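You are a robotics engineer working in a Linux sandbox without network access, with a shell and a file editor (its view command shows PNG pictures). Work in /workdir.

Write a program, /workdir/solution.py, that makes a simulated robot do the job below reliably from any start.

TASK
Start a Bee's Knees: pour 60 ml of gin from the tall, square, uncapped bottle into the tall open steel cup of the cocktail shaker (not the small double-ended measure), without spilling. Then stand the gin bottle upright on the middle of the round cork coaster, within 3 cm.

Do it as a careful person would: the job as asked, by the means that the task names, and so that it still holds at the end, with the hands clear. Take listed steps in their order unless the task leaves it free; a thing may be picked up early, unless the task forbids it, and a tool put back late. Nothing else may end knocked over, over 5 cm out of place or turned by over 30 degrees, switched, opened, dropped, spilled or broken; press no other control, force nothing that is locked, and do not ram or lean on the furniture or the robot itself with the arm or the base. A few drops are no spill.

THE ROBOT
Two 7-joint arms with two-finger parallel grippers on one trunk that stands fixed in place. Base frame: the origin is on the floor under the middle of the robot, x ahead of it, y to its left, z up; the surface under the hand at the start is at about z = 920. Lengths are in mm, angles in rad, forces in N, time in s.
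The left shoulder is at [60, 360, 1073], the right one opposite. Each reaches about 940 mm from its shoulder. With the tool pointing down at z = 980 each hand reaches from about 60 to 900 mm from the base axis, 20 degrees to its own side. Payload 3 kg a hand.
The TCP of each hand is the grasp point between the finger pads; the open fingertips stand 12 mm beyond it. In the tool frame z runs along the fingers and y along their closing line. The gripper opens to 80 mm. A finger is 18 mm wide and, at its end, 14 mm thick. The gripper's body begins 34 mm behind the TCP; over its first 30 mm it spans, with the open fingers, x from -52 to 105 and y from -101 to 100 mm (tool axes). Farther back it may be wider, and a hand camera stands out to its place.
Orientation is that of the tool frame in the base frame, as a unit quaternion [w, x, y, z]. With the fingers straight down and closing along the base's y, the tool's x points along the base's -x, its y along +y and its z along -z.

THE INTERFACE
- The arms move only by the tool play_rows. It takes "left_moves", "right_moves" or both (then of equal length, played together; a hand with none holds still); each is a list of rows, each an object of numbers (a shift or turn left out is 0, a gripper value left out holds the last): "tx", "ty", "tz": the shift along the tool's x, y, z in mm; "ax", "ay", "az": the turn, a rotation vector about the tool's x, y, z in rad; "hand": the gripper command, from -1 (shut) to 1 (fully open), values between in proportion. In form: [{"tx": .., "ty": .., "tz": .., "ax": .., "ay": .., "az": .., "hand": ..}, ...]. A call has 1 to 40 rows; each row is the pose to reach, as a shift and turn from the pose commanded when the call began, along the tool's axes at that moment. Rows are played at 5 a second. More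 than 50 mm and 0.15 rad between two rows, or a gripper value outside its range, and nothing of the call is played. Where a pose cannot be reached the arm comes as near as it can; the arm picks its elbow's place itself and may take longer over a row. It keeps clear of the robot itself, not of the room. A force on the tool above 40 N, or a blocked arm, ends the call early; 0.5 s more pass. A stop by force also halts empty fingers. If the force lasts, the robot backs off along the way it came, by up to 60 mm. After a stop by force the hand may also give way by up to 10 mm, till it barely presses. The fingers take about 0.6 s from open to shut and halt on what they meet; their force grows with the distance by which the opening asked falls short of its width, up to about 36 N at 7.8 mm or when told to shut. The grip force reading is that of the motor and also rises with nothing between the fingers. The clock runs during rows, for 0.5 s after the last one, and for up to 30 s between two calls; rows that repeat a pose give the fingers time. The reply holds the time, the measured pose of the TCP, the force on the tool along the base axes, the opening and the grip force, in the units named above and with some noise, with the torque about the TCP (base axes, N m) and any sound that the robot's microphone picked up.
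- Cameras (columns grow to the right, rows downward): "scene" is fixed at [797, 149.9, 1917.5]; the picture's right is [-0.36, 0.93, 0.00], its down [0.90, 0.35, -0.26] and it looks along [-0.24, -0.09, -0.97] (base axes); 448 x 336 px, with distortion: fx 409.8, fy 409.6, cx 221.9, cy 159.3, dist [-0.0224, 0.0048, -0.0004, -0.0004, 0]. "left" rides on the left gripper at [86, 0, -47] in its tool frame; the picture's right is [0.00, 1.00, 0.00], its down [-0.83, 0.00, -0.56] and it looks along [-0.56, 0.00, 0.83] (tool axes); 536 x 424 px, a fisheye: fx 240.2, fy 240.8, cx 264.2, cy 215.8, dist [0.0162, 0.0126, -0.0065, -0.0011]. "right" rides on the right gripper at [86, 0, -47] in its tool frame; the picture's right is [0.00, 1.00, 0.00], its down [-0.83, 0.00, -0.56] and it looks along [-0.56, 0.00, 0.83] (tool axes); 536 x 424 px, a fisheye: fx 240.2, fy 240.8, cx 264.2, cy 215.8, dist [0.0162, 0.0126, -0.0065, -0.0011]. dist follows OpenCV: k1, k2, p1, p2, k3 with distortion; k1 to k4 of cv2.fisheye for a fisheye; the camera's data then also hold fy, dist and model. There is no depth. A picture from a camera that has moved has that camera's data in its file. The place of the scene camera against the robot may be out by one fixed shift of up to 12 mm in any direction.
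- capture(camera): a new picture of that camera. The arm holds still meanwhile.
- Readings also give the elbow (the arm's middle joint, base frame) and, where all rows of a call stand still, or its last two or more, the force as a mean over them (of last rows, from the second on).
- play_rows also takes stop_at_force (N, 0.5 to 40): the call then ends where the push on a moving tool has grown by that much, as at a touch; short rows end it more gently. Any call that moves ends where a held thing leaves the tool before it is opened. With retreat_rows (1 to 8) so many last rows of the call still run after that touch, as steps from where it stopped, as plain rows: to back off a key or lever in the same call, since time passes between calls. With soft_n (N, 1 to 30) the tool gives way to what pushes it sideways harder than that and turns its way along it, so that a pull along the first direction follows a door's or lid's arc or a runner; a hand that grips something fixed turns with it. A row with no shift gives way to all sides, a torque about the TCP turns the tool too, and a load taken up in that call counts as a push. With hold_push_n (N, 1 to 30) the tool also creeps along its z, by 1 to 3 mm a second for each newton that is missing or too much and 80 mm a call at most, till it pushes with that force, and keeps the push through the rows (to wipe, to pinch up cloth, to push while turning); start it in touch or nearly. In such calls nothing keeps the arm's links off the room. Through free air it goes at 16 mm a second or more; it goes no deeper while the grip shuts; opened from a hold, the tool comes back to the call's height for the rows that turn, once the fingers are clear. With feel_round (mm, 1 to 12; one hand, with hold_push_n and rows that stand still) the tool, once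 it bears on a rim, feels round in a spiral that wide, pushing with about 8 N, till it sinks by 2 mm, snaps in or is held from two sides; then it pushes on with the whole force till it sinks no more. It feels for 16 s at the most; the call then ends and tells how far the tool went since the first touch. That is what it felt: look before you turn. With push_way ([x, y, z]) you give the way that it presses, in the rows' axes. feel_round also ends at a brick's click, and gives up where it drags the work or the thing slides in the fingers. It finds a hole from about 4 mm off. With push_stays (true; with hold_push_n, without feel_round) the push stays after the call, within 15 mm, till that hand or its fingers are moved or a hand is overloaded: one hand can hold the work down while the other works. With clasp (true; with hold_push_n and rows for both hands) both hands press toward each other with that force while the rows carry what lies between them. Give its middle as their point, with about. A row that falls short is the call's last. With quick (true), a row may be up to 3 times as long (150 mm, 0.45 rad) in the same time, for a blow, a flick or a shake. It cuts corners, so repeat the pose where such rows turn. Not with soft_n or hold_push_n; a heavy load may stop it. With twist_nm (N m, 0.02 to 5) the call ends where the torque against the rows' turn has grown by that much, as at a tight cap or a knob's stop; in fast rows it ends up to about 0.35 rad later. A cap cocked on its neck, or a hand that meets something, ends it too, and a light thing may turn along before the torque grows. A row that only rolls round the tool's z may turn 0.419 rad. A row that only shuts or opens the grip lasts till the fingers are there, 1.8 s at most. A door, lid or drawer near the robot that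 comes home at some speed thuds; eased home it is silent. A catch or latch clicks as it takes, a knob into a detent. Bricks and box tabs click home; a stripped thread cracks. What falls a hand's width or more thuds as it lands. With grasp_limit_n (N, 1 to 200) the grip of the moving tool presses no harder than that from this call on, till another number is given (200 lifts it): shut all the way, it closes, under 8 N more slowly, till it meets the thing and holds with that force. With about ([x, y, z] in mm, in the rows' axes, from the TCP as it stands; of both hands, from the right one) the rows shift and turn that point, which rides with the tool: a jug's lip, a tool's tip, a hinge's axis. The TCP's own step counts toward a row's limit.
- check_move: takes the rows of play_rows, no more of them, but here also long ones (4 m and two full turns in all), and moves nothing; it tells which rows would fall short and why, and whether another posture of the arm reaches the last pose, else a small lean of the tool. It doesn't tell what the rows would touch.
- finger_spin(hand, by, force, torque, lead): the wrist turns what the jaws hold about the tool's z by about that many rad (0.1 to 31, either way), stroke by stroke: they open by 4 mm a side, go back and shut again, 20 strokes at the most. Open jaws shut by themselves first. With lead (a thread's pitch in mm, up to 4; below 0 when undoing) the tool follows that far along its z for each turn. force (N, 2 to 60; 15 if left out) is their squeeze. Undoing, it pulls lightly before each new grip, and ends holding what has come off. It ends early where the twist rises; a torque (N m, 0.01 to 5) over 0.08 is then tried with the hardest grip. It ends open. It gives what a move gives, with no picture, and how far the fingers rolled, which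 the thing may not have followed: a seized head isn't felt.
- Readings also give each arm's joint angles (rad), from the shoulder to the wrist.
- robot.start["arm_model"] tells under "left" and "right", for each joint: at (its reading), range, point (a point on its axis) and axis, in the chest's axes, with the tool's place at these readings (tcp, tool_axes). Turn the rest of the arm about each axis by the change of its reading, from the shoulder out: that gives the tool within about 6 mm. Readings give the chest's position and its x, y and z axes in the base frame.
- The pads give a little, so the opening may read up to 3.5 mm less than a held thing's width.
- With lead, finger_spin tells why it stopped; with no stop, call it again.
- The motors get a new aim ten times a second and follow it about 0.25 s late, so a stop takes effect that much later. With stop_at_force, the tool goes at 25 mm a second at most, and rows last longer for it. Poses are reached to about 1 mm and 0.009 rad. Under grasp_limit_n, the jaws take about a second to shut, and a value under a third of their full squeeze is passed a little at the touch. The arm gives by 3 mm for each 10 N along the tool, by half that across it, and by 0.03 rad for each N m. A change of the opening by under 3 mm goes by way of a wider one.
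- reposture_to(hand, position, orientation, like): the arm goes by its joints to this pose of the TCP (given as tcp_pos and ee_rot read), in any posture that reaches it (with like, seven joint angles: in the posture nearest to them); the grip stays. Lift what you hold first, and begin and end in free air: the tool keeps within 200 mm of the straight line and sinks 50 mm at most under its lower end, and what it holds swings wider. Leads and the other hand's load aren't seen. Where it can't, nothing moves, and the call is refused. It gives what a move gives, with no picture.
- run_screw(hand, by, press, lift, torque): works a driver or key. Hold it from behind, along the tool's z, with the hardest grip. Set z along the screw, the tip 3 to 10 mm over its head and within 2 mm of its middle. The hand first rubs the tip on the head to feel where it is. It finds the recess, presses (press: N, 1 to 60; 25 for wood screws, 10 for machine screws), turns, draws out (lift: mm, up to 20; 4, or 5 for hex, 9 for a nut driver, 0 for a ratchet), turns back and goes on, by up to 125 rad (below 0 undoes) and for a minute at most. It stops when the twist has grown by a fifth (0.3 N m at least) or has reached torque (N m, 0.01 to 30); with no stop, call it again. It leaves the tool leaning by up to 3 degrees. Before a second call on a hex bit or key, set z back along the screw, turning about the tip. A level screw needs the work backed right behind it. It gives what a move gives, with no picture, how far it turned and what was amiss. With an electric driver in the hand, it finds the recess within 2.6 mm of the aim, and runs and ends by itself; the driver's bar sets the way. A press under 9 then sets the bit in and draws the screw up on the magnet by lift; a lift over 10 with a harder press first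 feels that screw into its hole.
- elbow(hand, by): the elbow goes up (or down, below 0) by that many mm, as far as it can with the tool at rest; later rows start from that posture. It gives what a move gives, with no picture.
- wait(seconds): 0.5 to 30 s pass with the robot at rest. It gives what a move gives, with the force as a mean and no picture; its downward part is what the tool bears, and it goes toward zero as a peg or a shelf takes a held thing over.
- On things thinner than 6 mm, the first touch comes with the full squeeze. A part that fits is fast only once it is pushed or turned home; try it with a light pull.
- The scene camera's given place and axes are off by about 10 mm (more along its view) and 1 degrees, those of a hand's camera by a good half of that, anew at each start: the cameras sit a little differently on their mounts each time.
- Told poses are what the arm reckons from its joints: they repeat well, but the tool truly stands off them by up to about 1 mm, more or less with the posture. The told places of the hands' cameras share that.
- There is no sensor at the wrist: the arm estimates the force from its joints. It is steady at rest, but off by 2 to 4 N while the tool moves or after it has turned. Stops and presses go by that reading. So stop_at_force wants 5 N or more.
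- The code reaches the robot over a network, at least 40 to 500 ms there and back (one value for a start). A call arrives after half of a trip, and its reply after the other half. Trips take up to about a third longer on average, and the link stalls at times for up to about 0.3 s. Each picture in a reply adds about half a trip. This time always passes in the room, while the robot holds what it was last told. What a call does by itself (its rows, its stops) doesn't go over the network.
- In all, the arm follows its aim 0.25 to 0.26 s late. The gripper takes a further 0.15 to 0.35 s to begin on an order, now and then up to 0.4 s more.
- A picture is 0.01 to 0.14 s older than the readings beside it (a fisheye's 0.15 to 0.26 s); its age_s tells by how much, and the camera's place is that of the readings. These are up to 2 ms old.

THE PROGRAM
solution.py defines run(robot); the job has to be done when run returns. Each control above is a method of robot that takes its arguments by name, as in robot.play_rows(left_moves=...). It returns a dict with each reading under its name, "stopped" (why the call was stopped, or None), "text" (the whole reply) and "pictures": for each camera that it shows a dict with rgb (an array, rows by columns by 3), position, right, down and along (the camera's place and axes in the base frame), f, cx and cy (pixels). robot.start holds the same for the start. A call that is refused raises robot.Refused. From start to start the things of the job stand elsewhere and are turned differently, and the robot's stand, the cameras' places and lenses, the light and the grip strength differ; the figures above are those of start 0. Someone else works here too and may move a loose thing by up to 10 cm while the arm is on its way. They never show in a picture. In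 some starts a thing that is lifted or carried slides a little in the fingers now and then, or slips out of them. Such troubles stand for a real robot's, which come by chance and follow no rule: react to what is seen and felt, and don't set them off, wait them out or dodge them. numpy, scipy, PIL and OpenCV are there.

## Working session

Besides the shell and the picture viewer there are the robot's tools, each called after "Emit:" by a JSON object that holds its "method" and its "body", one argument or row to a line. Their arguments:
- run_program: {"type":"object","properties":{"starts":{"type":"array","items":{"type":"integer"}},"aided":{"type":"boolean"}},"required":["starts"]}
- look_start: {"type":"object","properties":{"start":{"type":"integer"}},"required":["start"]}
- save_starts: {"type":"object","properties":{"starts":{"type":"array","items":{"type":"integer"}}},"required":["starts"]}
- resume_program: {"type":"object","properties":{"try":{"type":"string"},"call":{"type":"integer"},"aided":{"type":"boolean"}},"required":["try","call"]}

Start 0 reads:
time: 0.0
left_tcp_pos: [424.7, 234.9, 1327.7]
left_ee_rot: [0.0, 0.0, 1.0, 0.0]
left_force: [0.0, 0.0, 0.0]
left_ft_torque: [0.0, 0.0, 0.0]
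left_width: 79.9
left_grip_force: 0.1
left_joint angles: [0.086, -0.476, 0.168, 1.878, 0.079, 1.735, 0.25]
left_elbow: [-13.2, 352.1, 1390.9]
right_tcp_pos: [477.3, -84.1, 1341.7]
right_ee_rot: [0.0, 0.001, 1.0, 0.002]
right_force: [0.0, 0.0, 0.0]
right_ft_torque: [0.0, 0.0, 0.0]
right_width: 79.9
right_grip_force: 0.1
right_joint angles: [0.447, -0.103, 0.124, 1.485, 0.016, 1.758, 0.574]
right_elbow: [100.1, -329.8, 1396.0]
chest position: [-0.1, -0.0, 1073.0]
chest axes: [[1.0, 0.0, 0.0], [0.0, 1.0, 0.0], [0.0, 0.0, 1.0]]
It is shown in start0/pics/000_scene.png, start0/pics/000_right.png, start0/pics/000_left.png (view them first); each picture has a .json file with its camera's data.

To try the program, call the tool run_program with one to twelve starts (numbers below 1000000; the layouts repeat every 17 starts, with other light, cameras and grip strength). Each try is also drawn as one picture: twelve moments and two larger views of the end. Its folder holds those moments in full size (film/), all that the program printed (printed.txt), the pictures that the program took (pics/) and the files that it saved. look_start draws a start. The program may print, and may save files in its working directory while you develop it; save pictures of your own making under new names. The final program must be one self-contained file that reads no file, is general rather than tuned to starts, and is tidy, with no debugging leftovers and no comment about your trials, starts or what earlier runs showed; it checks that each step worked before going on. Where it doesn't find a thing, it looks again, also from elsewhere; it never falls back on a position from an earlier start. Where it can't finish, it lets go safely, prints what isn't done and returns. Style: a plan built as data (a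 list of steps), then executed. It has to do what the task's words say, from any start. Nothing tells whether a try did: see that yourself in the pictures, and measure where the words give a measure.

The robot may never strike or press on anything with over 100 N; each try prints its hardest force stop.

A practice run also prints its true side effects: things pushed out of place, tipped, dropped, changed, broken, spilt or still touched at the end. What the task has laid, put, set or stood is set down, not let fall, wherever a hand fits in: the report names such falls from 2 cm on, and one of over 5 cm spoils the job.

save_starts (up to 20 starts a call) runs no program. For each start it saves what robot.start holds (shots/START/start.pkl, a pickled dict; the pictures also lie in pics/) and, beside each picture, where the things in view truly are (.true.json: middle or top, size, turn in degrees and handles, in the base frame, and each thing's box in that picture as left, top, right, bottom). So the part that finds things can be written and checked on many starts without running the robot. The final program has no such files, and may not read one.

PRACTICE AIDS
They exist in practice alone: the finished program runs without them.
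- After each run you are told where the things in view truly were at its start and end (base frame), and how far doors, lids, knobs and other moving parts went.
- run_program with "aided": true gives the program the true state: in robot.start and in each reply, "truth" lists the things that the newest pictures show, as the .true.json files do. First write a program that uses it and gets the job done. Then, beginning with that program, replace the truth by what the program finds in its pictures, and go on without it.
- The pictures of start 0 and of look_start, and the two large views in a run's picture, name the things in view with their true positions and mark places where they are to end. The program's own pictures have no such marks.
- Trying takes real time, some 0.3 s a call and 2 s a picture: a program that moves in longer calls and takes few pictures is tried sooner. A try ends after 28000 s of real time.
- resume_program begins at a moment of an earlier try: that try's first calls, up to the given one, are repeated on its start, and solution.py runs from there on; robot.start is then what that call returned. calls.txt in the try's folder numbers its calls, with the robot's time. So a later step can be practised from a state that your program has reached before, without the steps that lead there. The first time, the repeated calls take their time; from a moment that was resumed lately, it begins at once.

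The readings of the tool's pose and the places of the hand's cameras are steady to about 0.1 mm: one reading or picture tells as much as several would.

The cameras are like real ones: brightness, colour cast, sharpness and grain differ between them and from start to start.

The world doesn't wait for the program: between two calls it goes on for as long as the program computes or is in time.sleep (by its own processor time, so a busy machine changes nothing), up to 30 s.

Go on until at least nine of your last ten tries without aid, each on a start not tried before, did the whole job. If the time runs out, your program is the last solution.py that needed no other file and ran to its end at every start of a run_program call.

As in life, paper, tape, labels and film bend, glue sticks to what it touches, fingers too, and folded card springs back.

```bash
cd /workdir; ls -laR . | head -50; cat start0/pics/*.json; nproc; free -g; python3 -c "import cv2,scipy,numpy;print(cv2.__version__,scipy.__version__,numpy.__version__)"
```

```text
.:
total 16
drwxr-xr-x  4 agent agent 4096 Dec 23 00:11 .
drwxr-xr-x 22 root  root  4096 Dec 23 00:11 ..
drwxr-xr-x  2 agent agent 4096 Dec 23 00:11 pics
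drwxr-xr-x  3 agent agent 4096 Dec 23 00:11 start0

./pics:
total 8
drwxr-xr-x 2 agent agent 4096 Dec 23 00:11 .
drwxr-xr-x 4 agent agent 4096 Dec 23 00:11 ..

./start0:
total 12
drwxr-xr-x 3 agent agent 4096 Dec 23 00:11 .
drwxr-xr-x 4 agent agent 4096 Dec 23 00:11 ..
drwxr-xr-x 2 agent agent 4096 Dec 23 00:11 pics

./start0/pics:
total 932
drwxr-xr-x 2 agent agent   4096 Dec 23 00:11 .
drwxr-xr-x 3 agent agent   4096 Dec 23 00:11 ..
-rw-r--r-- 1 agent agent    269 Jan  1  1970 000_left.json
-rw-r--r-- 1 agent agent 344376 Jan  1  1970 000_left.png
-rw-r--r-- 1 agent agent    269 Jan  1  1970 000_right.json
-rw-r--r-- 1 agent agent 315085 Jan  1  1970 000_right.png
-rw-r--r-- 1 agent agent    275 Jan  1  1970 000_scene.json
-rw-r--r-- 1 agent agent 268109 Jan  1  1970 000_scene.png
{"position": [338.8, 235.4, 1375.1], "right": [0.0006, 1.0, -0.0009], "down": [0.827, -0.0001, 0.5622], "along": [0.5622, -0.001, -0.827], "f": 240.2, "cx": 264.2, "cy": 215.8, "fy": 240.8, "dist": [0.0162, 0.0126, -0.0065, -0.0011], "model": "fisheye", "age_s": 0.178}{"position": [391.6, -84.3, 1388.9], "right": [0.0023, 1.0, 0.0029], "down": [0.8268, -0.0035, 0.5624], "along": [0.5624, 0.0011, -0.8269], "f": 240.2, "cx": 264.2, "cy": 215.8, "fy": 240.8, "dist": [0.0162, 0.0126, -0.0065, -0.0011], "model": "fisheye", "age_s": 0.22}{"position": [797.0, 149.9, 1917.5], "right": [-0.3645, 0.9312, 0.0], "down": [0.9002, 0.3524, -0.256], "along": [-0.2384, -0.0933, -0.9667], "f": 409.8, "cx": 221.9, "cy": 159.3, "fy": 409.6, "dist": [-0.0224, 0.0048, -0.0004, -0.0004, 0], "model": "radial", "age_s": 0.052}2
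               total        used        free      shared  buff/cache   available
Mem:               3           0           3           0           0           3
Swap:              0           0           0
4.12.0 1.16.1 2.3.5
```

View /workdir/start0/pics/000_scene.png

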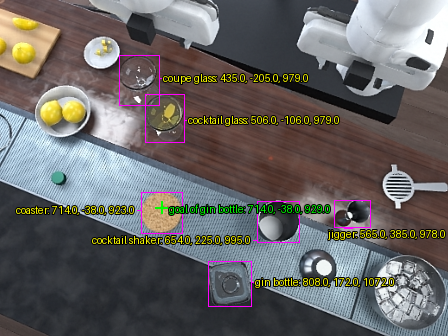

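View /workdir/start0/pics/000_right.png

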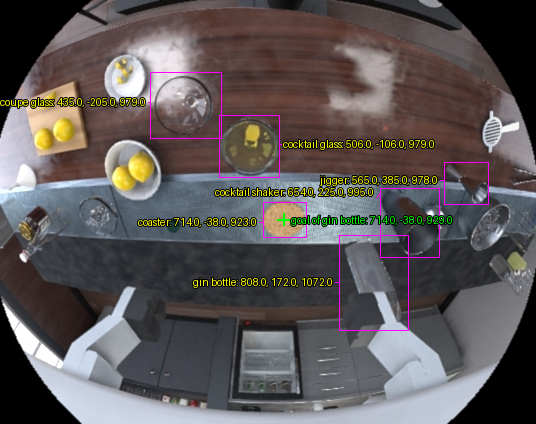

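View /workdir/start0/pics/000_left.png

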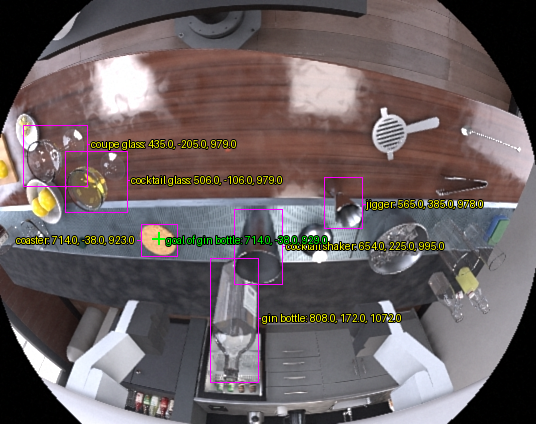

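Emit:
{"method": "save_starts", "body": {
  "starts": [0,1,2,3,4,5,6,7,8,9,10,11,12,13,14,15,16]
}}

```text
shots/0: start.pkl, pics/000_scene.true.json, pics/000_right.true.json, pics/000_left.true.json
shots/1: start.pkl, pics/000_scene.true.json, pics/000_right.true.json, pics/000_left.true.json
shots/2: start.pkl, pics/000_scene.true.json, pics/000_right.true.json, pics/000_left.true.json
shots/3: start.pkl, pics/000_scene.true.json, pics/000_right.true.json, pics/000_left.true.json
shots/4: start.pkl, pics/000_scene.true.json, pics/000_right.true.json, pics/000_left.true.json
shots/5: start.pkl, pics/000_scene.true.json, pics/000_right.true.json, pics/000_left.true.json
shots/6: start.pkl, pics/000_scene.true.json, pics/000_right.true.json, pics/000_left.true.json
shots/7: start.pkl, pics/000_scene.true.json, pics/000_right.true.json, pics/000_left.true.json
shots/8: start.pkl, pics/000_scene.true.json, pics/000_right.true.json, pics/000_left.true.json
shots/9: start.pkl, pics/000_scene.true.json, pics/000_right.true.json, pics/000_left.true.json
shots/10: start.pkl, pics/000_scene.true.json, pics/000_right.true.json, pics/000_left.true.json
shots/11: start.pkl, pics/000_scene.true.json, pics/000_right.true.json, pics/000_left.true.json
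shots/12: start.pkl, pics/000_scene.true.json, pics/000_right.true.json, pics/000_left.true.json
shots/13: start.pkl, pics/000_scene.true.json, pics/000_right.true.json, pics/000_left.true.json
shots/14: start.pkl, pics/000_scene.true.json, pics/000_right.true.json, pics/000_left.true.json
shots/15: start.pkl, pics/000_scene.true.json, pics/000_right.true.json, pics/000_left.true.json
shots/16: start.pkl, pics/000_scene.true.json, pics/000_right.true.json, pics/000_left.true.json
```

```bash
cd /workdir; ls shots/0 shots/0/pics; cat shots/0/pics/*.true.json; python3 -c "
import pickle,pprint
d=pickle.load(open('shots/0/start.pkl','rb'))
for k,v in d.items():
    if k=='pictures':
        for c,p in v.items(): print(c,{a:(b if a!='rgb' else b.shape) for a,b in p.items()})
    else: print(k,v)
"
```

```text
shots/0:
pics
start.pkl

shots/0/pics:
000_left.json
000_left.png
000_left.true.json
000_right.json
000_right.png
000_right.true.json
000_scene.json
000_scene.png
000_scene.true.json
{"time_s": 0.0, "things": [{"name": "gin bottle", "centre": [808.0, 172.0, 1072.0], "size": [76.0, 76.0, 304.0], "yaw": 30.0, "tilt": 0, "foot_top_z": [920.0, 1224.0], "box": [210, 258, 258, 382]}, {"name": "cocktail shaker", "centre": [654.0, 225.0, 995.0], "size": [86.0, 84.0, 150.0], "yaw": -29.0, "tilt": 0, "foot_top_z": [920.0, 1070.0], "box": [234, 209, 282, 284]}, {"name": "coaster", "centre": [714.0, -38.0, 923.0], "size": [100.0, 100.0, 6.0], "yaw": 74.0, "tilt": 0, "foot_top_z": [920.0, 926.0], "box": [141, 224, 177, 256]}, {"name": "cocktail glass", "centre": [506.0, -106.0, 979.0], "size": [89.0, 87.0, 118.0], "yaw": -90.0, "tilt": 0, "foot_top_z": [920.0, 1038.0], "box": [65, 151, 127, 212]}, {"name": "coupe glass", "centre": [435.0, -205.0, 979.0], "size": [89.0, 87.0, 118.0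], "yaw": -90.0, "tilt": 0, "foot_top_z": [920.0, 1038.0], "box": [23, 125, 87, 186]}, {"name": "jigger", "centre": [565.0, 385.0, 978.0], "size": [51.0, 50.0, 117.0], "yaw": -90.0, "tilt": 0, "foot_top_z": [920.0, 1037.0], "box": [324, 177, 362, 228]}]}{"time_s": 0.0, "things": [{"name": "gin bottle", "centre": [808.0, 172.0, 1072.0], "size": [76.0, 76.0, 304.0], "yaw": 30.0, "tilt": 0, "foot_top_z": [920.0, 1224.0], "box": [339, 235, 408, 330]}, {"name": "cocktail shaker", "centre": [654.0, 225.0, 995.0], "size": [86.0, 84.0, 150.0], "yaw": -29.0, "tilt": 0, "foot_top_z": [920.0, 1070.0], "box": [380, 188, 439, 257]}, {"name": "coaster", "centre": [714.0, -38.0, 923.0], "size": [100.0, 100.0, 6.0], "yaw": 74.0, "tilt": 0, "foot_top_z": [920.0, 926.0], "box": [263, 202, 306, 237]}, {"name": "cocktail glass", "centre": [506.0, -106.0, 979.0], "size": [89.0, 87.0, 118.0], "yaw": -90.0, "tilt": 0, "foot_top_z": [920.0, 1038.0], "box": [219, 115, 279, 177]}, {"name": "coupe glass", "centre": [435.0, -205.0, 979.0], "size": [89.0, 87.0, 118.0], "yaw": -90.0, "tilt": 0, "foot_top_z": [920.0, 1038.0], "box": [150, 72, 221, 138]}, {"name": "jigger", "centre": [565.0, 385.0, 978.0], "size": [51.0, 50.0, 117.0], "yaw": -90.0, "tilt": 0, "foot_top_z": [920.0, 1037.0], "box": [444, 162, 488, 204]}]}{"time_s": 0.0, "things": [{"name": "gin bottle", "centre": [808.0, 172.0, 1072.0], "size": [76.0, 76.0, 304.0], "yaw": 30.0, "tilt": 0, "foot_top_z": [920.0, 1224.0], "box": [208, 261, 251, 306]}, {"name": "cocktail shaker", "centre": [654.0, 225.0, 995.0], "size": [86.0, 84.0, 150.0], "yaw": -29.0, "tilt": 0, "foot_top_z": [920.0, 1070.0], "box": [257, 201, 299, 242]}, {"name": "coaster", "centre": [714.0, -38.0, 923.0], "size": [100.0, 100.0, 6.0], "yaw": 74.0, "tilt": 0, "foot_top_z":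 [920.0, 926.0], "box": [141, 192, 182, 233]}, {"name": "cocktail glass", "centre": [506.0, -106.0, 979.0], "size": [89.0, 87.0, 118.0], "yaw": -90.0, "tilt": 0, "foot_top_z": [920.0, 1038.0], "box": [145, 94, 184, 142]}, {"name": "coupe glass", "centre": [435.0, -205.0, 979.0], "size": [89.0, 87.0, 118.0], "yaw": -90.0, "tilt": 0, "foot_top_z": [920.0, 1038.0], "box": [119, 55, 159, 105]}, {"name": "jigger", "centre": [565.0, 385.0, 978.0], "size": [51.0, 50.0, 117.0], "yaw": -90.0, "tilt": 0, "foot_top_z": [920.0, 1037.0], "box": [334, 200, 370, 227]}]}stopped None
text time: 0.0
left_tcp_pos: [424.7, 234.9, 1327.7]
left_ee_rot: [0.0, 0.0, 1.0, 0.0]
left_force: [0.0, 0.0, 0.0]
left_ft_torque: [0.0, 0.0, 0.0]
left_width: 79.9
left_grip_force: 0.1
left_joint angles: [0.086, -0.476, 0.168, 1.878, 0.079, 1.735, 0.25]
left_elbow: [-13.2, 352.1, 1390.9]
right_tcp_pos: [477.3, -84.1, 1341.7]
right_ee_rot: [0.0, 0.001, 1.0, 0.002]
right_force: [0.0, 0.0, 0.0]
right_ft_torque: [0.0, 0.0, 0.0]
right_width: 79.9
right_grip_force: 0.1
right_joint angles: [0.447, -0.103, 0.124, 1.485, 0.016, 1.758, 0.574]
right_elbow: [100.1, -329.8, 1396.0]
chest position: [-0.1, -0.0, 1073.0]
chest axes: [[1.0, 0.0, 0.0], [0.0, 1.0, 0.0], [0.0, 0.0, 1.0]]
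time 0.0
left_tcp_pos [424.7, 234.9, 1327.7]
left_ee_rot [0.0, 0.0, 1.0, 0.0]
left_force [0.0, 0.0, 0.0]
left_ft_torque [0.0, 0.0, 0.0]
left_width 79.9
left_grip_force 0.1
left_joint angles [0.086, -0.476, 0.168, 1.878, 0.079, 1.735, 0.25]
left_elbow [-13.2, 352.1, 1390.9]
right_tcp_pos [477.3, -84.1, 1341.7]
right_ee_rot [0.0, 0.001, 1.0, 0.002]
right_force [0.0, 0.0, 0.0]
right_ft_torque [0.0, 0.0, 0.0]
right_width 79.9
right_grip_force 0.1
right_joint angles [0.447, -0.103, 0.124, 1.485, 0.016, 1.758, 0.574]
right_elbow [100.1, -329.8, 1396.0]
chest position [-0.1, -0.0, 1073.0]
chest axes [[1.0, 0.0, 0.0], [0.0, 1.0, 0.0], [0.0, 0.0, 1.0]]
scene {'position': array([ 797. ,  149.9, 1917.5]), 'right': array([-0.3645,  0.9312,  0.    ]), 'down': array([ 0.9002,  0.3524, -0.256 ]), 'along': array([-0.2384, -0.0933, -0.9667]), 'f': 409.8, 'cx': 221.9, 'cy': 159.3, 'fy': 409.6, 'dist': array([-0.0224,  0.0048, -0.0004, -0.0004,  0.    ]), 'model': 'radial', 'age_s': 0.052, 'rgb': (336, 448, 3)}
right {'position': array([ 391.6,  -84.3, 1388.9]), 'right': array([0.0023, 1.    , 0.0029]), 'down': array([ 0.8268, -0.0035,  0.5624]), 'along': array([ 0.5624,  0.0011, -0.8269]), 'f': 240.2, 'cx': 264.2, 'cy': 215.8, 'fy': 240.8, 'dist': array([ 0.0162,  0.0126, -0.0065, -0.0011]), 'model': 'fisheye', 'age_s': 0.22, 'rgb': (424, 536, 3)}
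left {'position': array([ 338.8,  235.4, 1375.1]), 'right': array([ 6.e-04,  1.e+00, -9.e-04]), 'down': array([ 8.270e-01, -1.000e-04,  5.622e-01]), 'along': array([ 0.5622, -0.001 , -0.827 ]), 'f': 240.2, 'cx': 264.2, 'cy': 215.8, 'fy': 240.8, 'dist': array([ 0.0162,  0.0126, -0.0065, -0.0011]), 'model': 'fisheye', 'age_s': 0.178, 'rgb': (424, 536, 3)}
arm_model {'left': {'at': [0.08552, -0.47578, 0.16825, 1.8771, 0.07802, 1.73433, 0.24871], 'range': [[-2.86234, 2.86234], [-1.72788, 1.72788], [-2.86234, 2.86234], [0.10472, 3.03687], [-2.86234, 2.86234], [-0.57596, 3.12414], [-3.64774, 2.07694]], 'point': [[60.0, 360.0, 0.0], [60.0, 360.0, 0.0], [-84.2, 372.4, 280.9], [-13.3, 352.4, 318.2], [339.4, 256.5, 461.7], [339.4, 256.5, 461.7], [424.7, 234.9, 354.7]], 'axis': [[0.0, 0.0, -1.0], [0.0853, 0.9964, 0.0], [0.4563, -0.0391, -0.8889], [0.2324, 0.9696, 0.0767], [-0.9565, 0.2422, -0.1625], [0.2454, 0.9694, -0.0002], [0.0004, 0.0001, 1.0]], 'slides': [False, False, False, False, False, False, False], 'tcp': [424.7, 234.9, 254.7], 'tool_axes': [[-1.0, -0.0007, 0.0004], [-0.0007, 1.0, -0.0001], [-0.0004, -0.0001, -1.0]]}, 'right': {'at': [0.44733, -0.1028, 0.12374, 1.48493, 0.01606, 1.75667, 0.57439], 'range': [[-2.86234, 2.86234], [-1.72788, 1.72788], [-2.86234, 2.86234], [0.10472, 3.03687], [-2.86234, 2.86234], [-0.57596, 3.12414], [-3.64774, 2.07694]], 'point': [[60.0, -360.0, 0.0], [60.0, -360.0, 0.0], [30.8, -374.0, 314.3], [99.8, -329.6, 322.7], [403.3, -132.6, 475.5], [403.3, -132.6, 475.5], [477.2, -84.5, 368.7]], 'axis': [[0.0, 0.0, 1.0], [-0.4326, 0.9016, 0.0], [-0.0925, -0.0444, 0.9947], [-0.5399, 0.8416, -0.0127], [0.8256, 0.5325, 0.1868], [-0.5425, 0.8401, 0.003], [0.0, 0.0036, -1.0]], 'slides': [False, False, False, False, False, False, False], 'tcp': [477.2, -84.1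, 268.7], 'tool_axes': [[-1.0, 0.0011, 0.0], [0.0011, 1.0, 0.0036], [0.0, 0.0036, -1.0]]}}
```

```bash
cd /workdir; cat > list_truth.py <<'E'
import json,glob,pickle,sys,numpy as np
for s in map(int,sys.argv[1:]):
    T={}
    for f in glob.glob(f'shots/{s}/pics/*.true.json'):
        for t in json.load(open(f))['things']: T[t['name']]=t
    d=pickle.load(open(f'shots/{s}/start.pkl','rb'))
    print(s,'L',d['left_tcp_pos'],d['left_ee_rot'],'R',d['right_tcp_pos'],d['right_ee_rot'],'scene',d['pictures']['scene']['position'],d['pictures']['scene']['along'],d['chest position'])
    for n,t in T.items(): print('    ',n,t['centre'],t['size'],t['yaw'],t['foot_top_z'])
E
python3 list_truth.py $(seq 0 16)
python3 -c "
from PIL import Image
for cam in ['scene','left','right']:
  for part,rng in enumerate([range(0,9),range(9,17)]):
    ims=[Image.open(f'shots/{s}/pics/000_{cam}.png') for s in rng]
    w,h=ims[0].size
    M=Image.new('RGB',(w*3,h*3))
    for i,im in enumerate(ims): M.paste(im,(i%3*w,i//3*h))
    M.save(f'pics/m_{cam}{part}.png')
"
```

```text
0 L [424.7, 234.9, 1327.7] [0.0, 0.0, 1.0, 0.0] R [477.3, -84.1, 1341.7] [0.0, 0.001, 1.0, 0.002] scene [ 797.   149.9 1917.5] [-0.2384 -0.0933 -0.9667] [-0.1, -0.0, 1073.0]
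     gin bottle [808.0, 172.0, 1072.0] [76.0, 76.0, 304.0] 30.0 [920.0, 1224.0]
     cocktail shaker [654.0, 225.0, 995.0] [86.0, 84.0, 150.0] -29.0 [920.0, 1070.0]
     coaster [714.0, -38.0, 923.0] [100.0, 100.0, 6.0] 74.0 [920.0, 926.0]
     cocktail glass [506.0, -106.0, 979.0] [89.0, 87.0, 118.0] -90.0 [920.0, 1038.0]
     coupe glass [435.0, -205.0, 979.0] [89.0, 87.0, 118.0] -90.0 [920.0, 1038.0]
     jigger [565.0, 385.0, 978.0] [51.0, 50.0, 117.0] -90.0 [920.0, 1037.0]
1 L [462.0, 148.4, 1360.7] [0.0, 0.0, 1.0, 0.0] R [481.0, -239.0, 1381.5] [0.0, 0.0, 1.0, -0.001] scene [  97.1 -102.5 1917.1] [ 0.2627  0.1281 -0.9563] [0.1, 0.0, 1073.0]
     gin bottle [368.0, -12.0, 1072.0] [76.0, 76.0, 304.0] -17.0 [920.0, 1224.0]
     cocktail shaker [314.0, -133.0, 995.0] [86.0, 84.0, 150.0] -142.0 [920.0, 1070.0]
     coaster [479.0, 136.0, 923.0] [100.0, 100.0, 6.0] -116.0 [920.0, 926.0]
     ice cube [542.0, -432.0, 986.0] [25.0, 25.0, 25.0] 157.0 [974.0, 999.0]
     shaker lid [547.0, -260.0, 956.0] [87.0, 85.0, 73.0] 90.0 [920.0, 993.0]
2 L [512.5, 197.7, 1351.0] [0.0, 0.0, 1.0, 0.0] R [513.6, -304.1, 1324.5] [0.0, 0.0, 1.0, 0.0] scene [ 697.6 -136.  2043.4] [ 0.0151  0.1583 -0.9873] [-0.0, -0.0, 1072.9]
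     gin bottle [674.0, -171.0, 1072.0] [76.0, 76.0, 304.0] -143.0 [920.0, 1224.0]
     cocktail shaker [823.0, 151.0, 995.0] [86.0, 84.0, 150.0] -171.0 [920.0, 1070.0]
     coaster [932.0, -249.0, 923.0] [100.0, 100.0, 6.0] -101.0 [920.0, 926.0]
     coupe glass [435.0, -305.0, 979.0] [89.0, 87.0, 118.0] -90.0 [920.0, 1038.0]
     cocktail glass [506.0, -206.0, 979.0] [89.0, 87.0, 118.0] -90.0 [920.0, 1038.0]
     jigger [565.0, 285.0, 978.0] [51.0, 50.0, 117.0] -90.0 [920.0, 1037.0]Traceback (most recent call last):
  File "/workdir/list_truth.py", line 8, in <module>
    for n,t in T.items(): print('    ',n,t['centre'],t['size'],t['yaw'],t['foot_top_z'])
                                                     ~^^^^^^^^
KeyError: 'size'
```

View /workdir/pics/m_scene0.png

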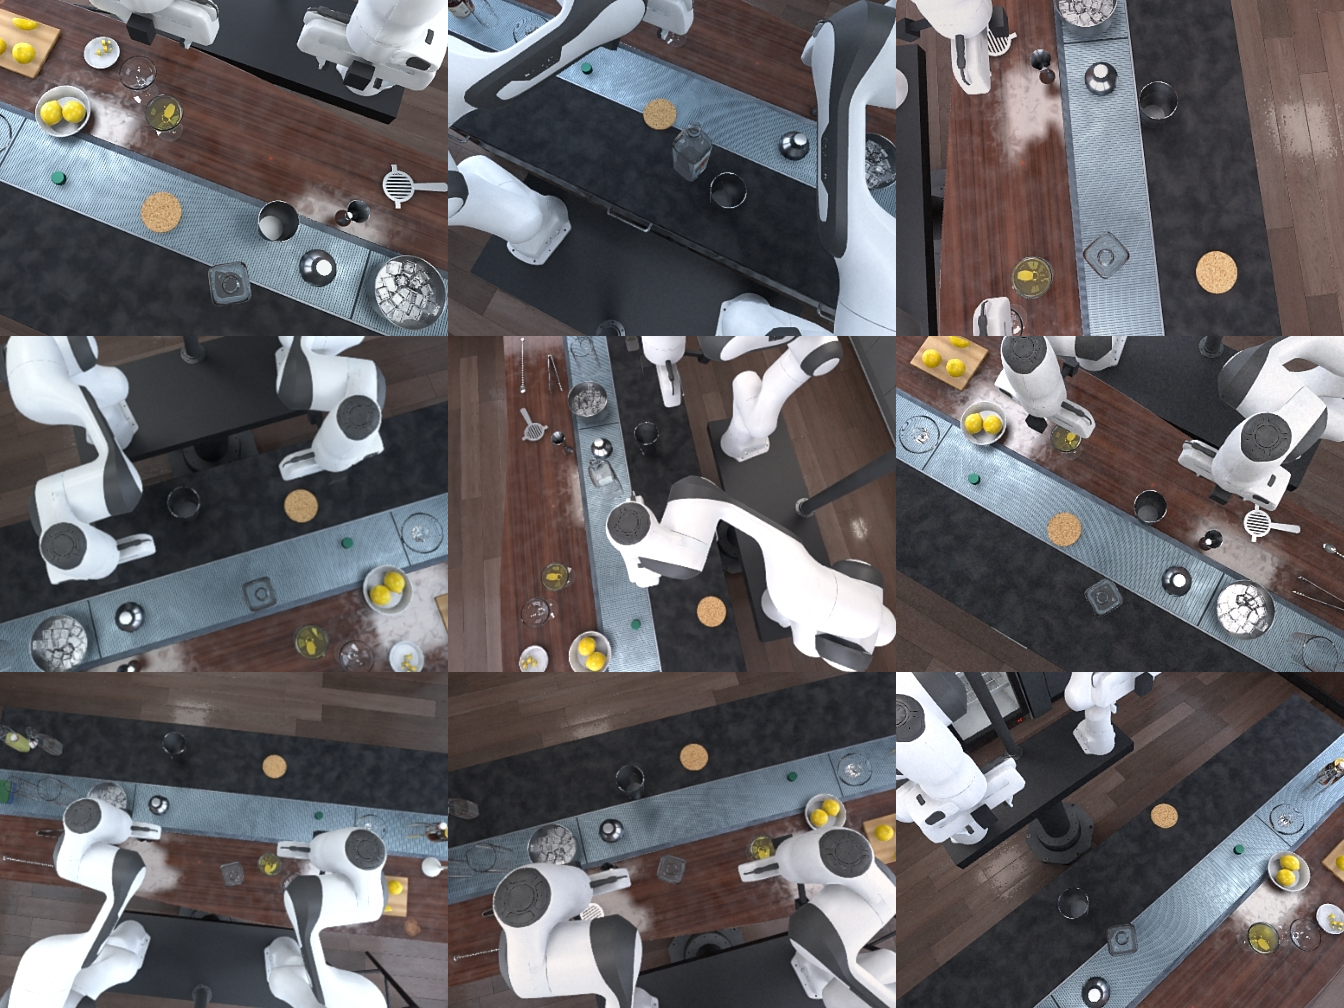

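View /workdir/pics/m_left0.png

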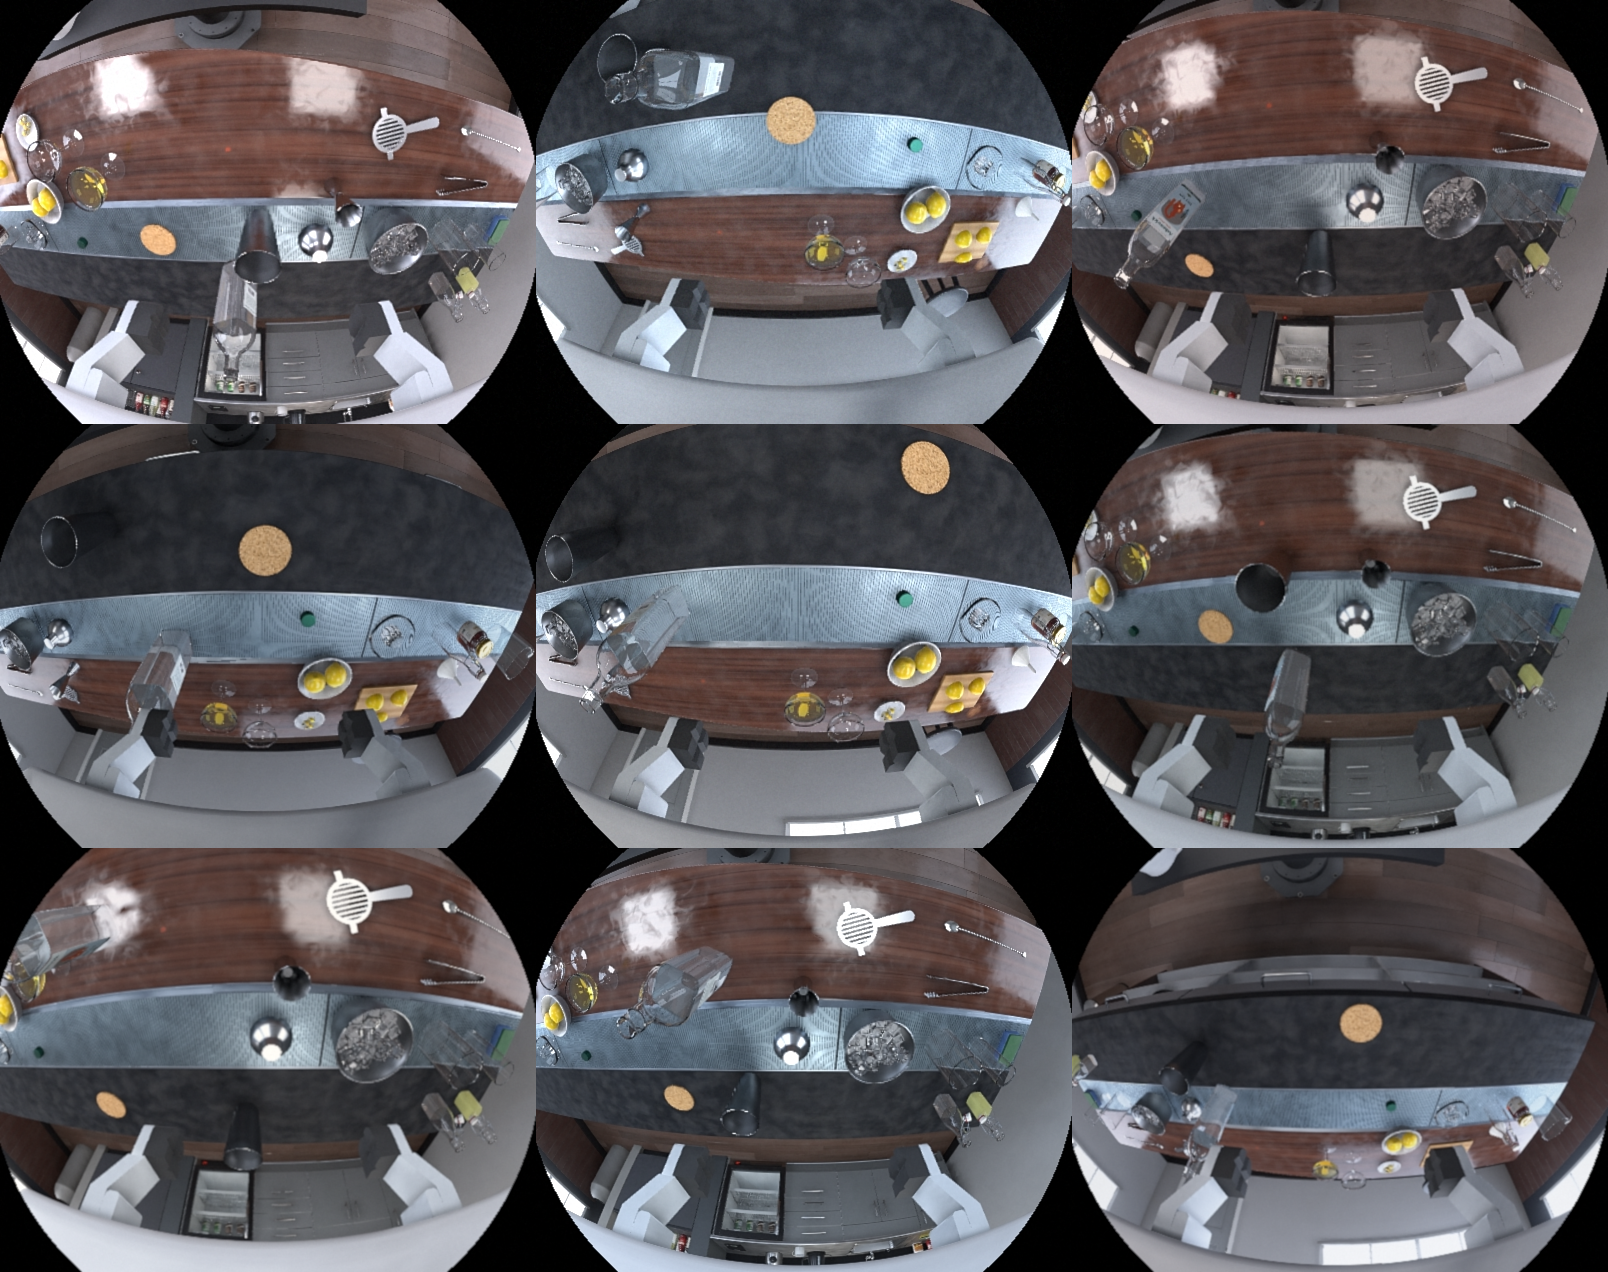

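```bash
cd /workdir; cat > list_truth.py <<'E'
import json,glob,pickle,sys,numpy as np
for s in map(int,sys.argv[1:]):
    T={}
    for f in glob.glob(f'shots/{s}/pics/*.true.json'):
        for t in json.load(open(f))['things']:
            if 'size' in t or t['name'] not in T: T[t['name']]=t
    d=pickle.load(open(f'shots/{s}/start.pkl','rb'))
    print(s,'L',d['left_tcp_pos'],'R',d['right_tcp_pos'],'scene',d['pictures']['scene']['position'],d['chest position'][2])
    print('    ',' | '.join(f"{n} {[int(v) for v in t['centre']]} {t.get('yaw') if 'gin' in n else ''}" for n,t in T.items()))
    for n,t in T.items():
        if 'size' not in t: print('      ',t)
        elif n in('gin bottle','cocktail shaker','coaster') and t['size'] not in ([76,76,304],[86,84,150],[100,100,6]): print('   SIZE',t)
E
python3 list_truth.py $(seq 0 16)
```

```text
0 L [424.7, 234.9, 1327.7] R [477.3, -84.1, 1341.7] scene [ 797.   149.9 1917.5] 1073.0
     gin bottle [808, 172, 1072] 30.0 | cocktail shaker [654, 225, 995]  | coaster [714, -38, 923]  | cocktail glass [506, -106, 979]  | coupe glass [435, -205, 979]  | jigger [565, 385, 978] 
1 L [462.0, 148.4, 1360.7] R [481.0, -239.0, 1381.5] scene [  97.1 -102.5 1917.1] 1073.0
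     gin bottle [368, -12, 1072] -17.0 | cocktail shaker [314, -133, 995]  | coaster [479, 136, 923]  | ice cube [542, -432, 986]  | shaker lid [547, -260, 956] 
2 L [512.5, 197.7, 1351.0] R [513.6, -304.1, 1324.5] scene [ 697.6 -136.  2043.4] 1072.9
     gin bottle [674, -171, 1072] -143.0 | cocktail shaker [823, 151, 995]  | coaster [932, -249, 923]  | coupe glass [435, -305, 979]  | cocktail glass [506, -206, 979]  | jigger [565, 285, 978]  | lemon [562, -445, 951]  | lemon dish [570, -470, 939]  | lemon twist [376, -467, 932]  | shaker lid [703, 260, 956] 
       {'name': 'lemon', 'centre': [562.0, -445.0, 951.0], 'corners': [[589.0, -436.0, 958.0], [550.0, -420.0, 952.0], [534.0, -454.0, 936.0], [572.0, -469.0, 954.0]], 'top_z': 977.0}
3 L [509.9, 155.6, 1326.6] R [578.3, -335.3, 1329.2] scene [ 718.3 -116.9 2293.7] 1073.1
     gin bottle [736, -45, 1072] 2.0 | cocktail shaker [445, -168, 995]  | coaster [524, 165, 923]  | shaker lid [697, -410, 956]  | ice cube [702, -546, 961]  | gin bottle cap [670, 260, 929] 90.0
4 L [519.2, 90.5, 1313.8] R [395.5, -281.1, 1410.5] scene [ 479.7  184.  2036.8] 1072.9
     gin bottle [631, -184, 1072] 101.0 | cocktail shaker [463, -323, 995]  | coaster [355, 318, 923] 
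5 L [471.5, 213.1, 1371.2] R [509.9, -165.1, 1348.6] scene [ 758.7  142.  2281.9] 1072.9
     gin bottle [787, 106, 1072] -29.0 | cocktail shaker [524, 97, 995]  | coaster [679, -97, 923]  | cocktail glass [456, -206, 979]  | coupe glass [385, -305, 979]  | jigger [515, 285, 978] 
6 L [508.2, 252.2, 1301.0] R [495.3, -254.6, 1363.1] scene [ 453.4  -18.5 2120.7] 1073.0
     gin bottle [407, -65, 1072] 111.0 | cocktail shaker [872, 201, 995]  | coaster [873, -207, 923]  | jigger [515, 285, 978]  | ice cube [610, 466, 976]  | shaker lid [653, 260, 956]  | cocktail glass [456, -206, 979]  | coupe glass [385, -305, 979] 
7 L [515.1, 278.8, 1374.5] R [464.5, -140.3, 1321.7] scene [ 489.3  101.7 2054.7] 1072.9
     gin bottle [515, 93, 1072] -30.0 | cocktail shaker [823, 147, 995]  | coaster [892, -90, 923]  | cocktail glass [506, -206, 979]  | coupe glass [435, -305, 979]  | jigger [565, 285, 978]  | ice cube [707, 400, 986] 
8 L [445.1, 192.6, 1405.8] R [479.2, -226.9, 1373.1] scene [ 855.2 -191.6 1918.7] 1073.2
     gin bottle [837, -160, 1072] 149.0 | cocktail shaker [671, -201, 995]  | coaster [600, 251, 923] 
9 L [462.7, 145.8, 1351.6] R [551.3, -330.3, 1306.1] scene [ 753.2  -70.8 2007.5] 1073.1
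     gin bottle [820, -67, 1072] -44.0 | cocktail shaker [728, 58, 995]  | coaster [856, -265, 923]  | coupe glass [435, -255, 979]  | lemon [561, -395, 951]  | cocktail glass [506, -156, 979]  | lemon dish [570, -420, 939]  | gin bottle cap [730, -360, 929] -90.0 | lemon twist [344, -414, 932]  | garnish dish [375, -410, 929]  | jigger [565, 335, 978] 
       {'name': 'lemon', 'centre': [561.0, -395.0, 951.0], 'corners': [[589.0, -386.0, 958.0], [549.0, -370.0, 952.0], [534.0, -404.0, 936.0], [572.0, -419.0, 954.0]], 'top_z': 977.0, 'box': [100, 88, 124, 113]}
10 L [582.4, 294.0, 1302.6] R [461.7, -150.6, 1390.9] scene [ 520.    22.1 2053.6] 1073.0
     gin bottle [518, -24, 1072] -104.0 | cocktail shaker [976, 237, 995]  | coaster [746, -190, 923]  | jigger [615, 285, 978]  | ice cube [744, 479, 986]  | shaker lid [753, 260, 956] 
11 L [510.4, 230.1, 1341.0] R [437.2, -209.7, 1366.8] scene [ 301.7  -66.3 1985.9] 1073.0
     gin bottle [519, 36, 1072] 173.0 | cocktail shaker [777, 143, 995]  | coaster [805, -136, 923]  | jigger [515, 285, 978]  | cocktail glass [456, -206, 979]  | coupe glass [385, -305, 979]  | shaker lid [653, 260, 956]  | ice cube [610, 466, 976] 
12 L [452.9, 173.0, 1410.1] R [417.8, -245.2, 1356.3] scene [ 489.4 -104.9 2053.9] 1073.0
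     gin bottle [477, -62, 1072] -117.0 | cocktail shaker [760, -31, 995]  | coaster [927, -101, 923]  | coupe glass [435, -305, 979]  | cocktail glass [506, -206, 979] 
13 L [492.2, 237.7, 1377.6] R [526.7, -198.7, 1324.6] scene [ 462.8  -65.7 2301.1] 1072.9
     gin bottle [498, -148, 1072] -101.0 | cocktail shaker [469, 92, 995]  | coaster [235, 146, 923]  | shaker lid [547, -260, 956]  | ice cube [594, -407, 936]  | jigger [685, -285, 978] 
14 L [434.2, 216.1, 1362.7] R [450.1, -180.9, 1358.4] scene [ 575.2   -5.9 2240.8] 1073.1
     gin bottle [564, 8, 1072] -162.0 | cocktail shaker [424, -99, 995]  | coaster [277, 121, 923]  | gin bottle cap [520, 310, 929] 90.0
15 L [497.7, 246.4, 1378.1] R [519.7, -234.9, 1330.5] scene [ 879.3  -13.  1953.3] 1072.9
     gin bottle [888, -10, 1072] 113.0 | cocktail shaker [717, -222, 995]  | coaster [488, 162, 923] 
16 L [497.5, 162.4, 1350.3] R [452.7, -175.4, 1328.7] scene [ 785.2 -298.3 1912.7] 1073.0
     gin bottle [719, -88, 1072] -8.0 | cocktail shaker [847, 188, 995]  | coaster [717, -219, 923]  | cocktail glass [506, -206, 979]  | coupe glass [435, -305, 979]  | jigger [565, 285, 978] 
```

View /workdir/pics/m_scene1.png

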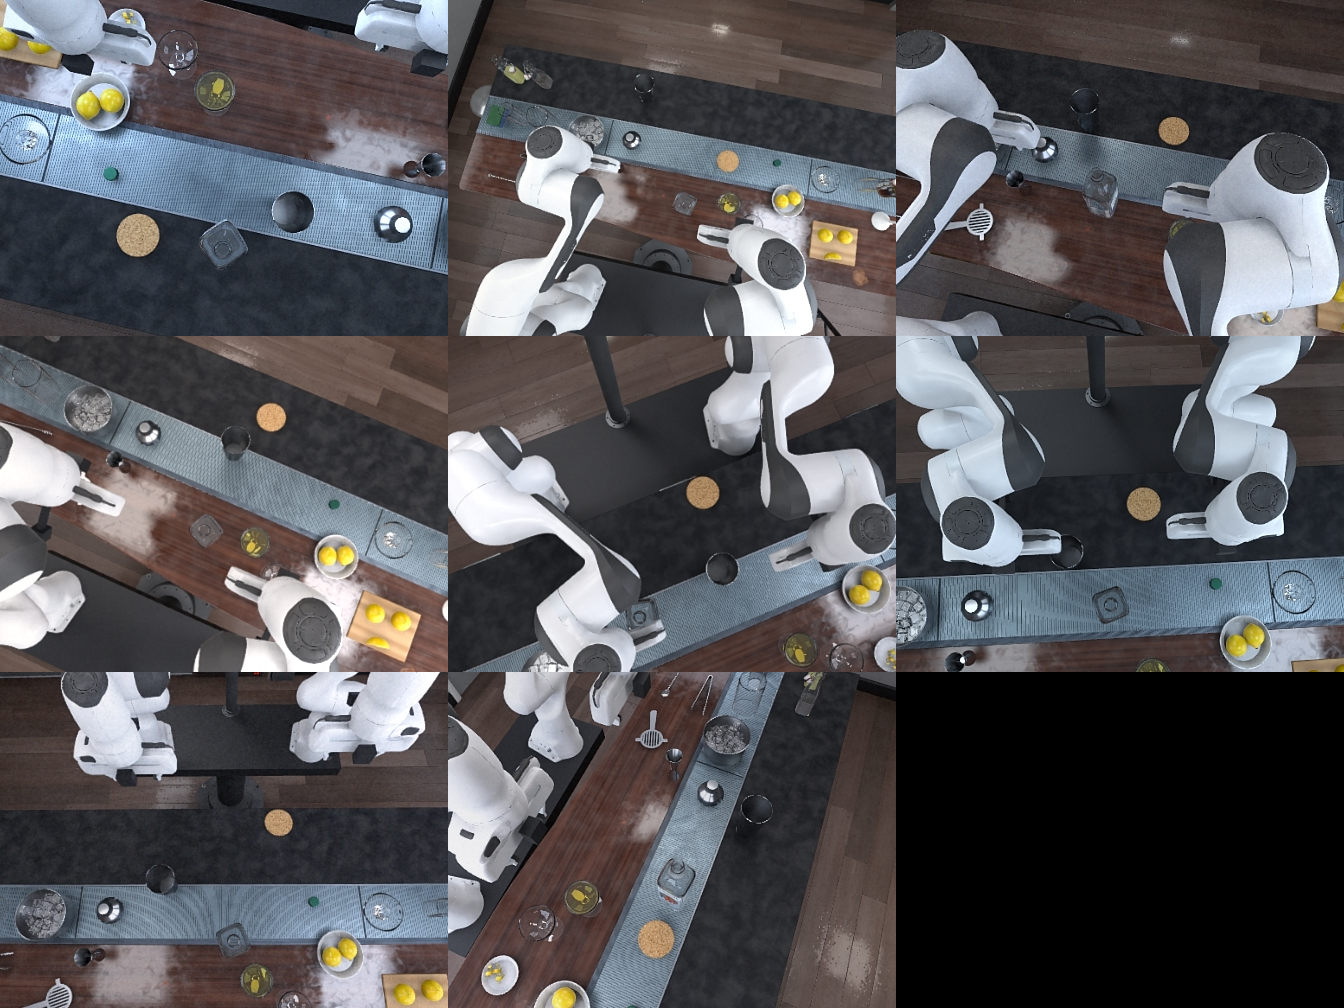

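```bash
cd /workdir; python3 -c "
from PIL import Image
import json
tiles=[]
for s in range(17):
  for cam in ['left','right']:
    for t in json.load(open(f'shots/{s}/pics/000_{cam}.true.json'))['things']:
      if t['name']=='gin bottle' and 'box' in t:
        l,tp,r,b=t['box']; cx=(l+r)//2; cy=(tp+b)//2
        tiles.append((max(r-l,b-tp),Image.open(f'shots/{s}/pics/000_{cam}.png').crop((cx-80,cy-80,cx+80,cy+80)).resize((400,400),Image.BICUBIC)))
tiles.sort(key=lambda t:-t[0])
M=Image.new('RGB',(1600,1200))
for i,(n,im) in enumerate(tiles[:12]): M.paste(im,(i%4*400,i//4*400))
M.save('pics/b.png')
"; python3 -c "import torch" ; pip list 2>/dev/null; which gcc g++ cc clang
```

```text
Traceback (most recent call last):
  File "<string>", line 1, in <module>
    import torch
ModuleNotFoundError: No module named 'torch'
which: no gcc in (/usr/local/sbin:/usr/local/bin:/usr/sbin:/usr/bin:/sbin:/bin)
which: no g++ in (/usr/local/sbin:/usr/local/bin:/usr/sbin:/usr/bin:/sbin:/bin)
which: no cc in (/usr/local/sbin:/usr/local/bin:/usr/sbin:/usr/bin:/sbin:/bin)
which: no clang in (/usr/local/sbin:/usr/local/bin:/usr/sbin:/usr/bin:/sbin:/bin)
```

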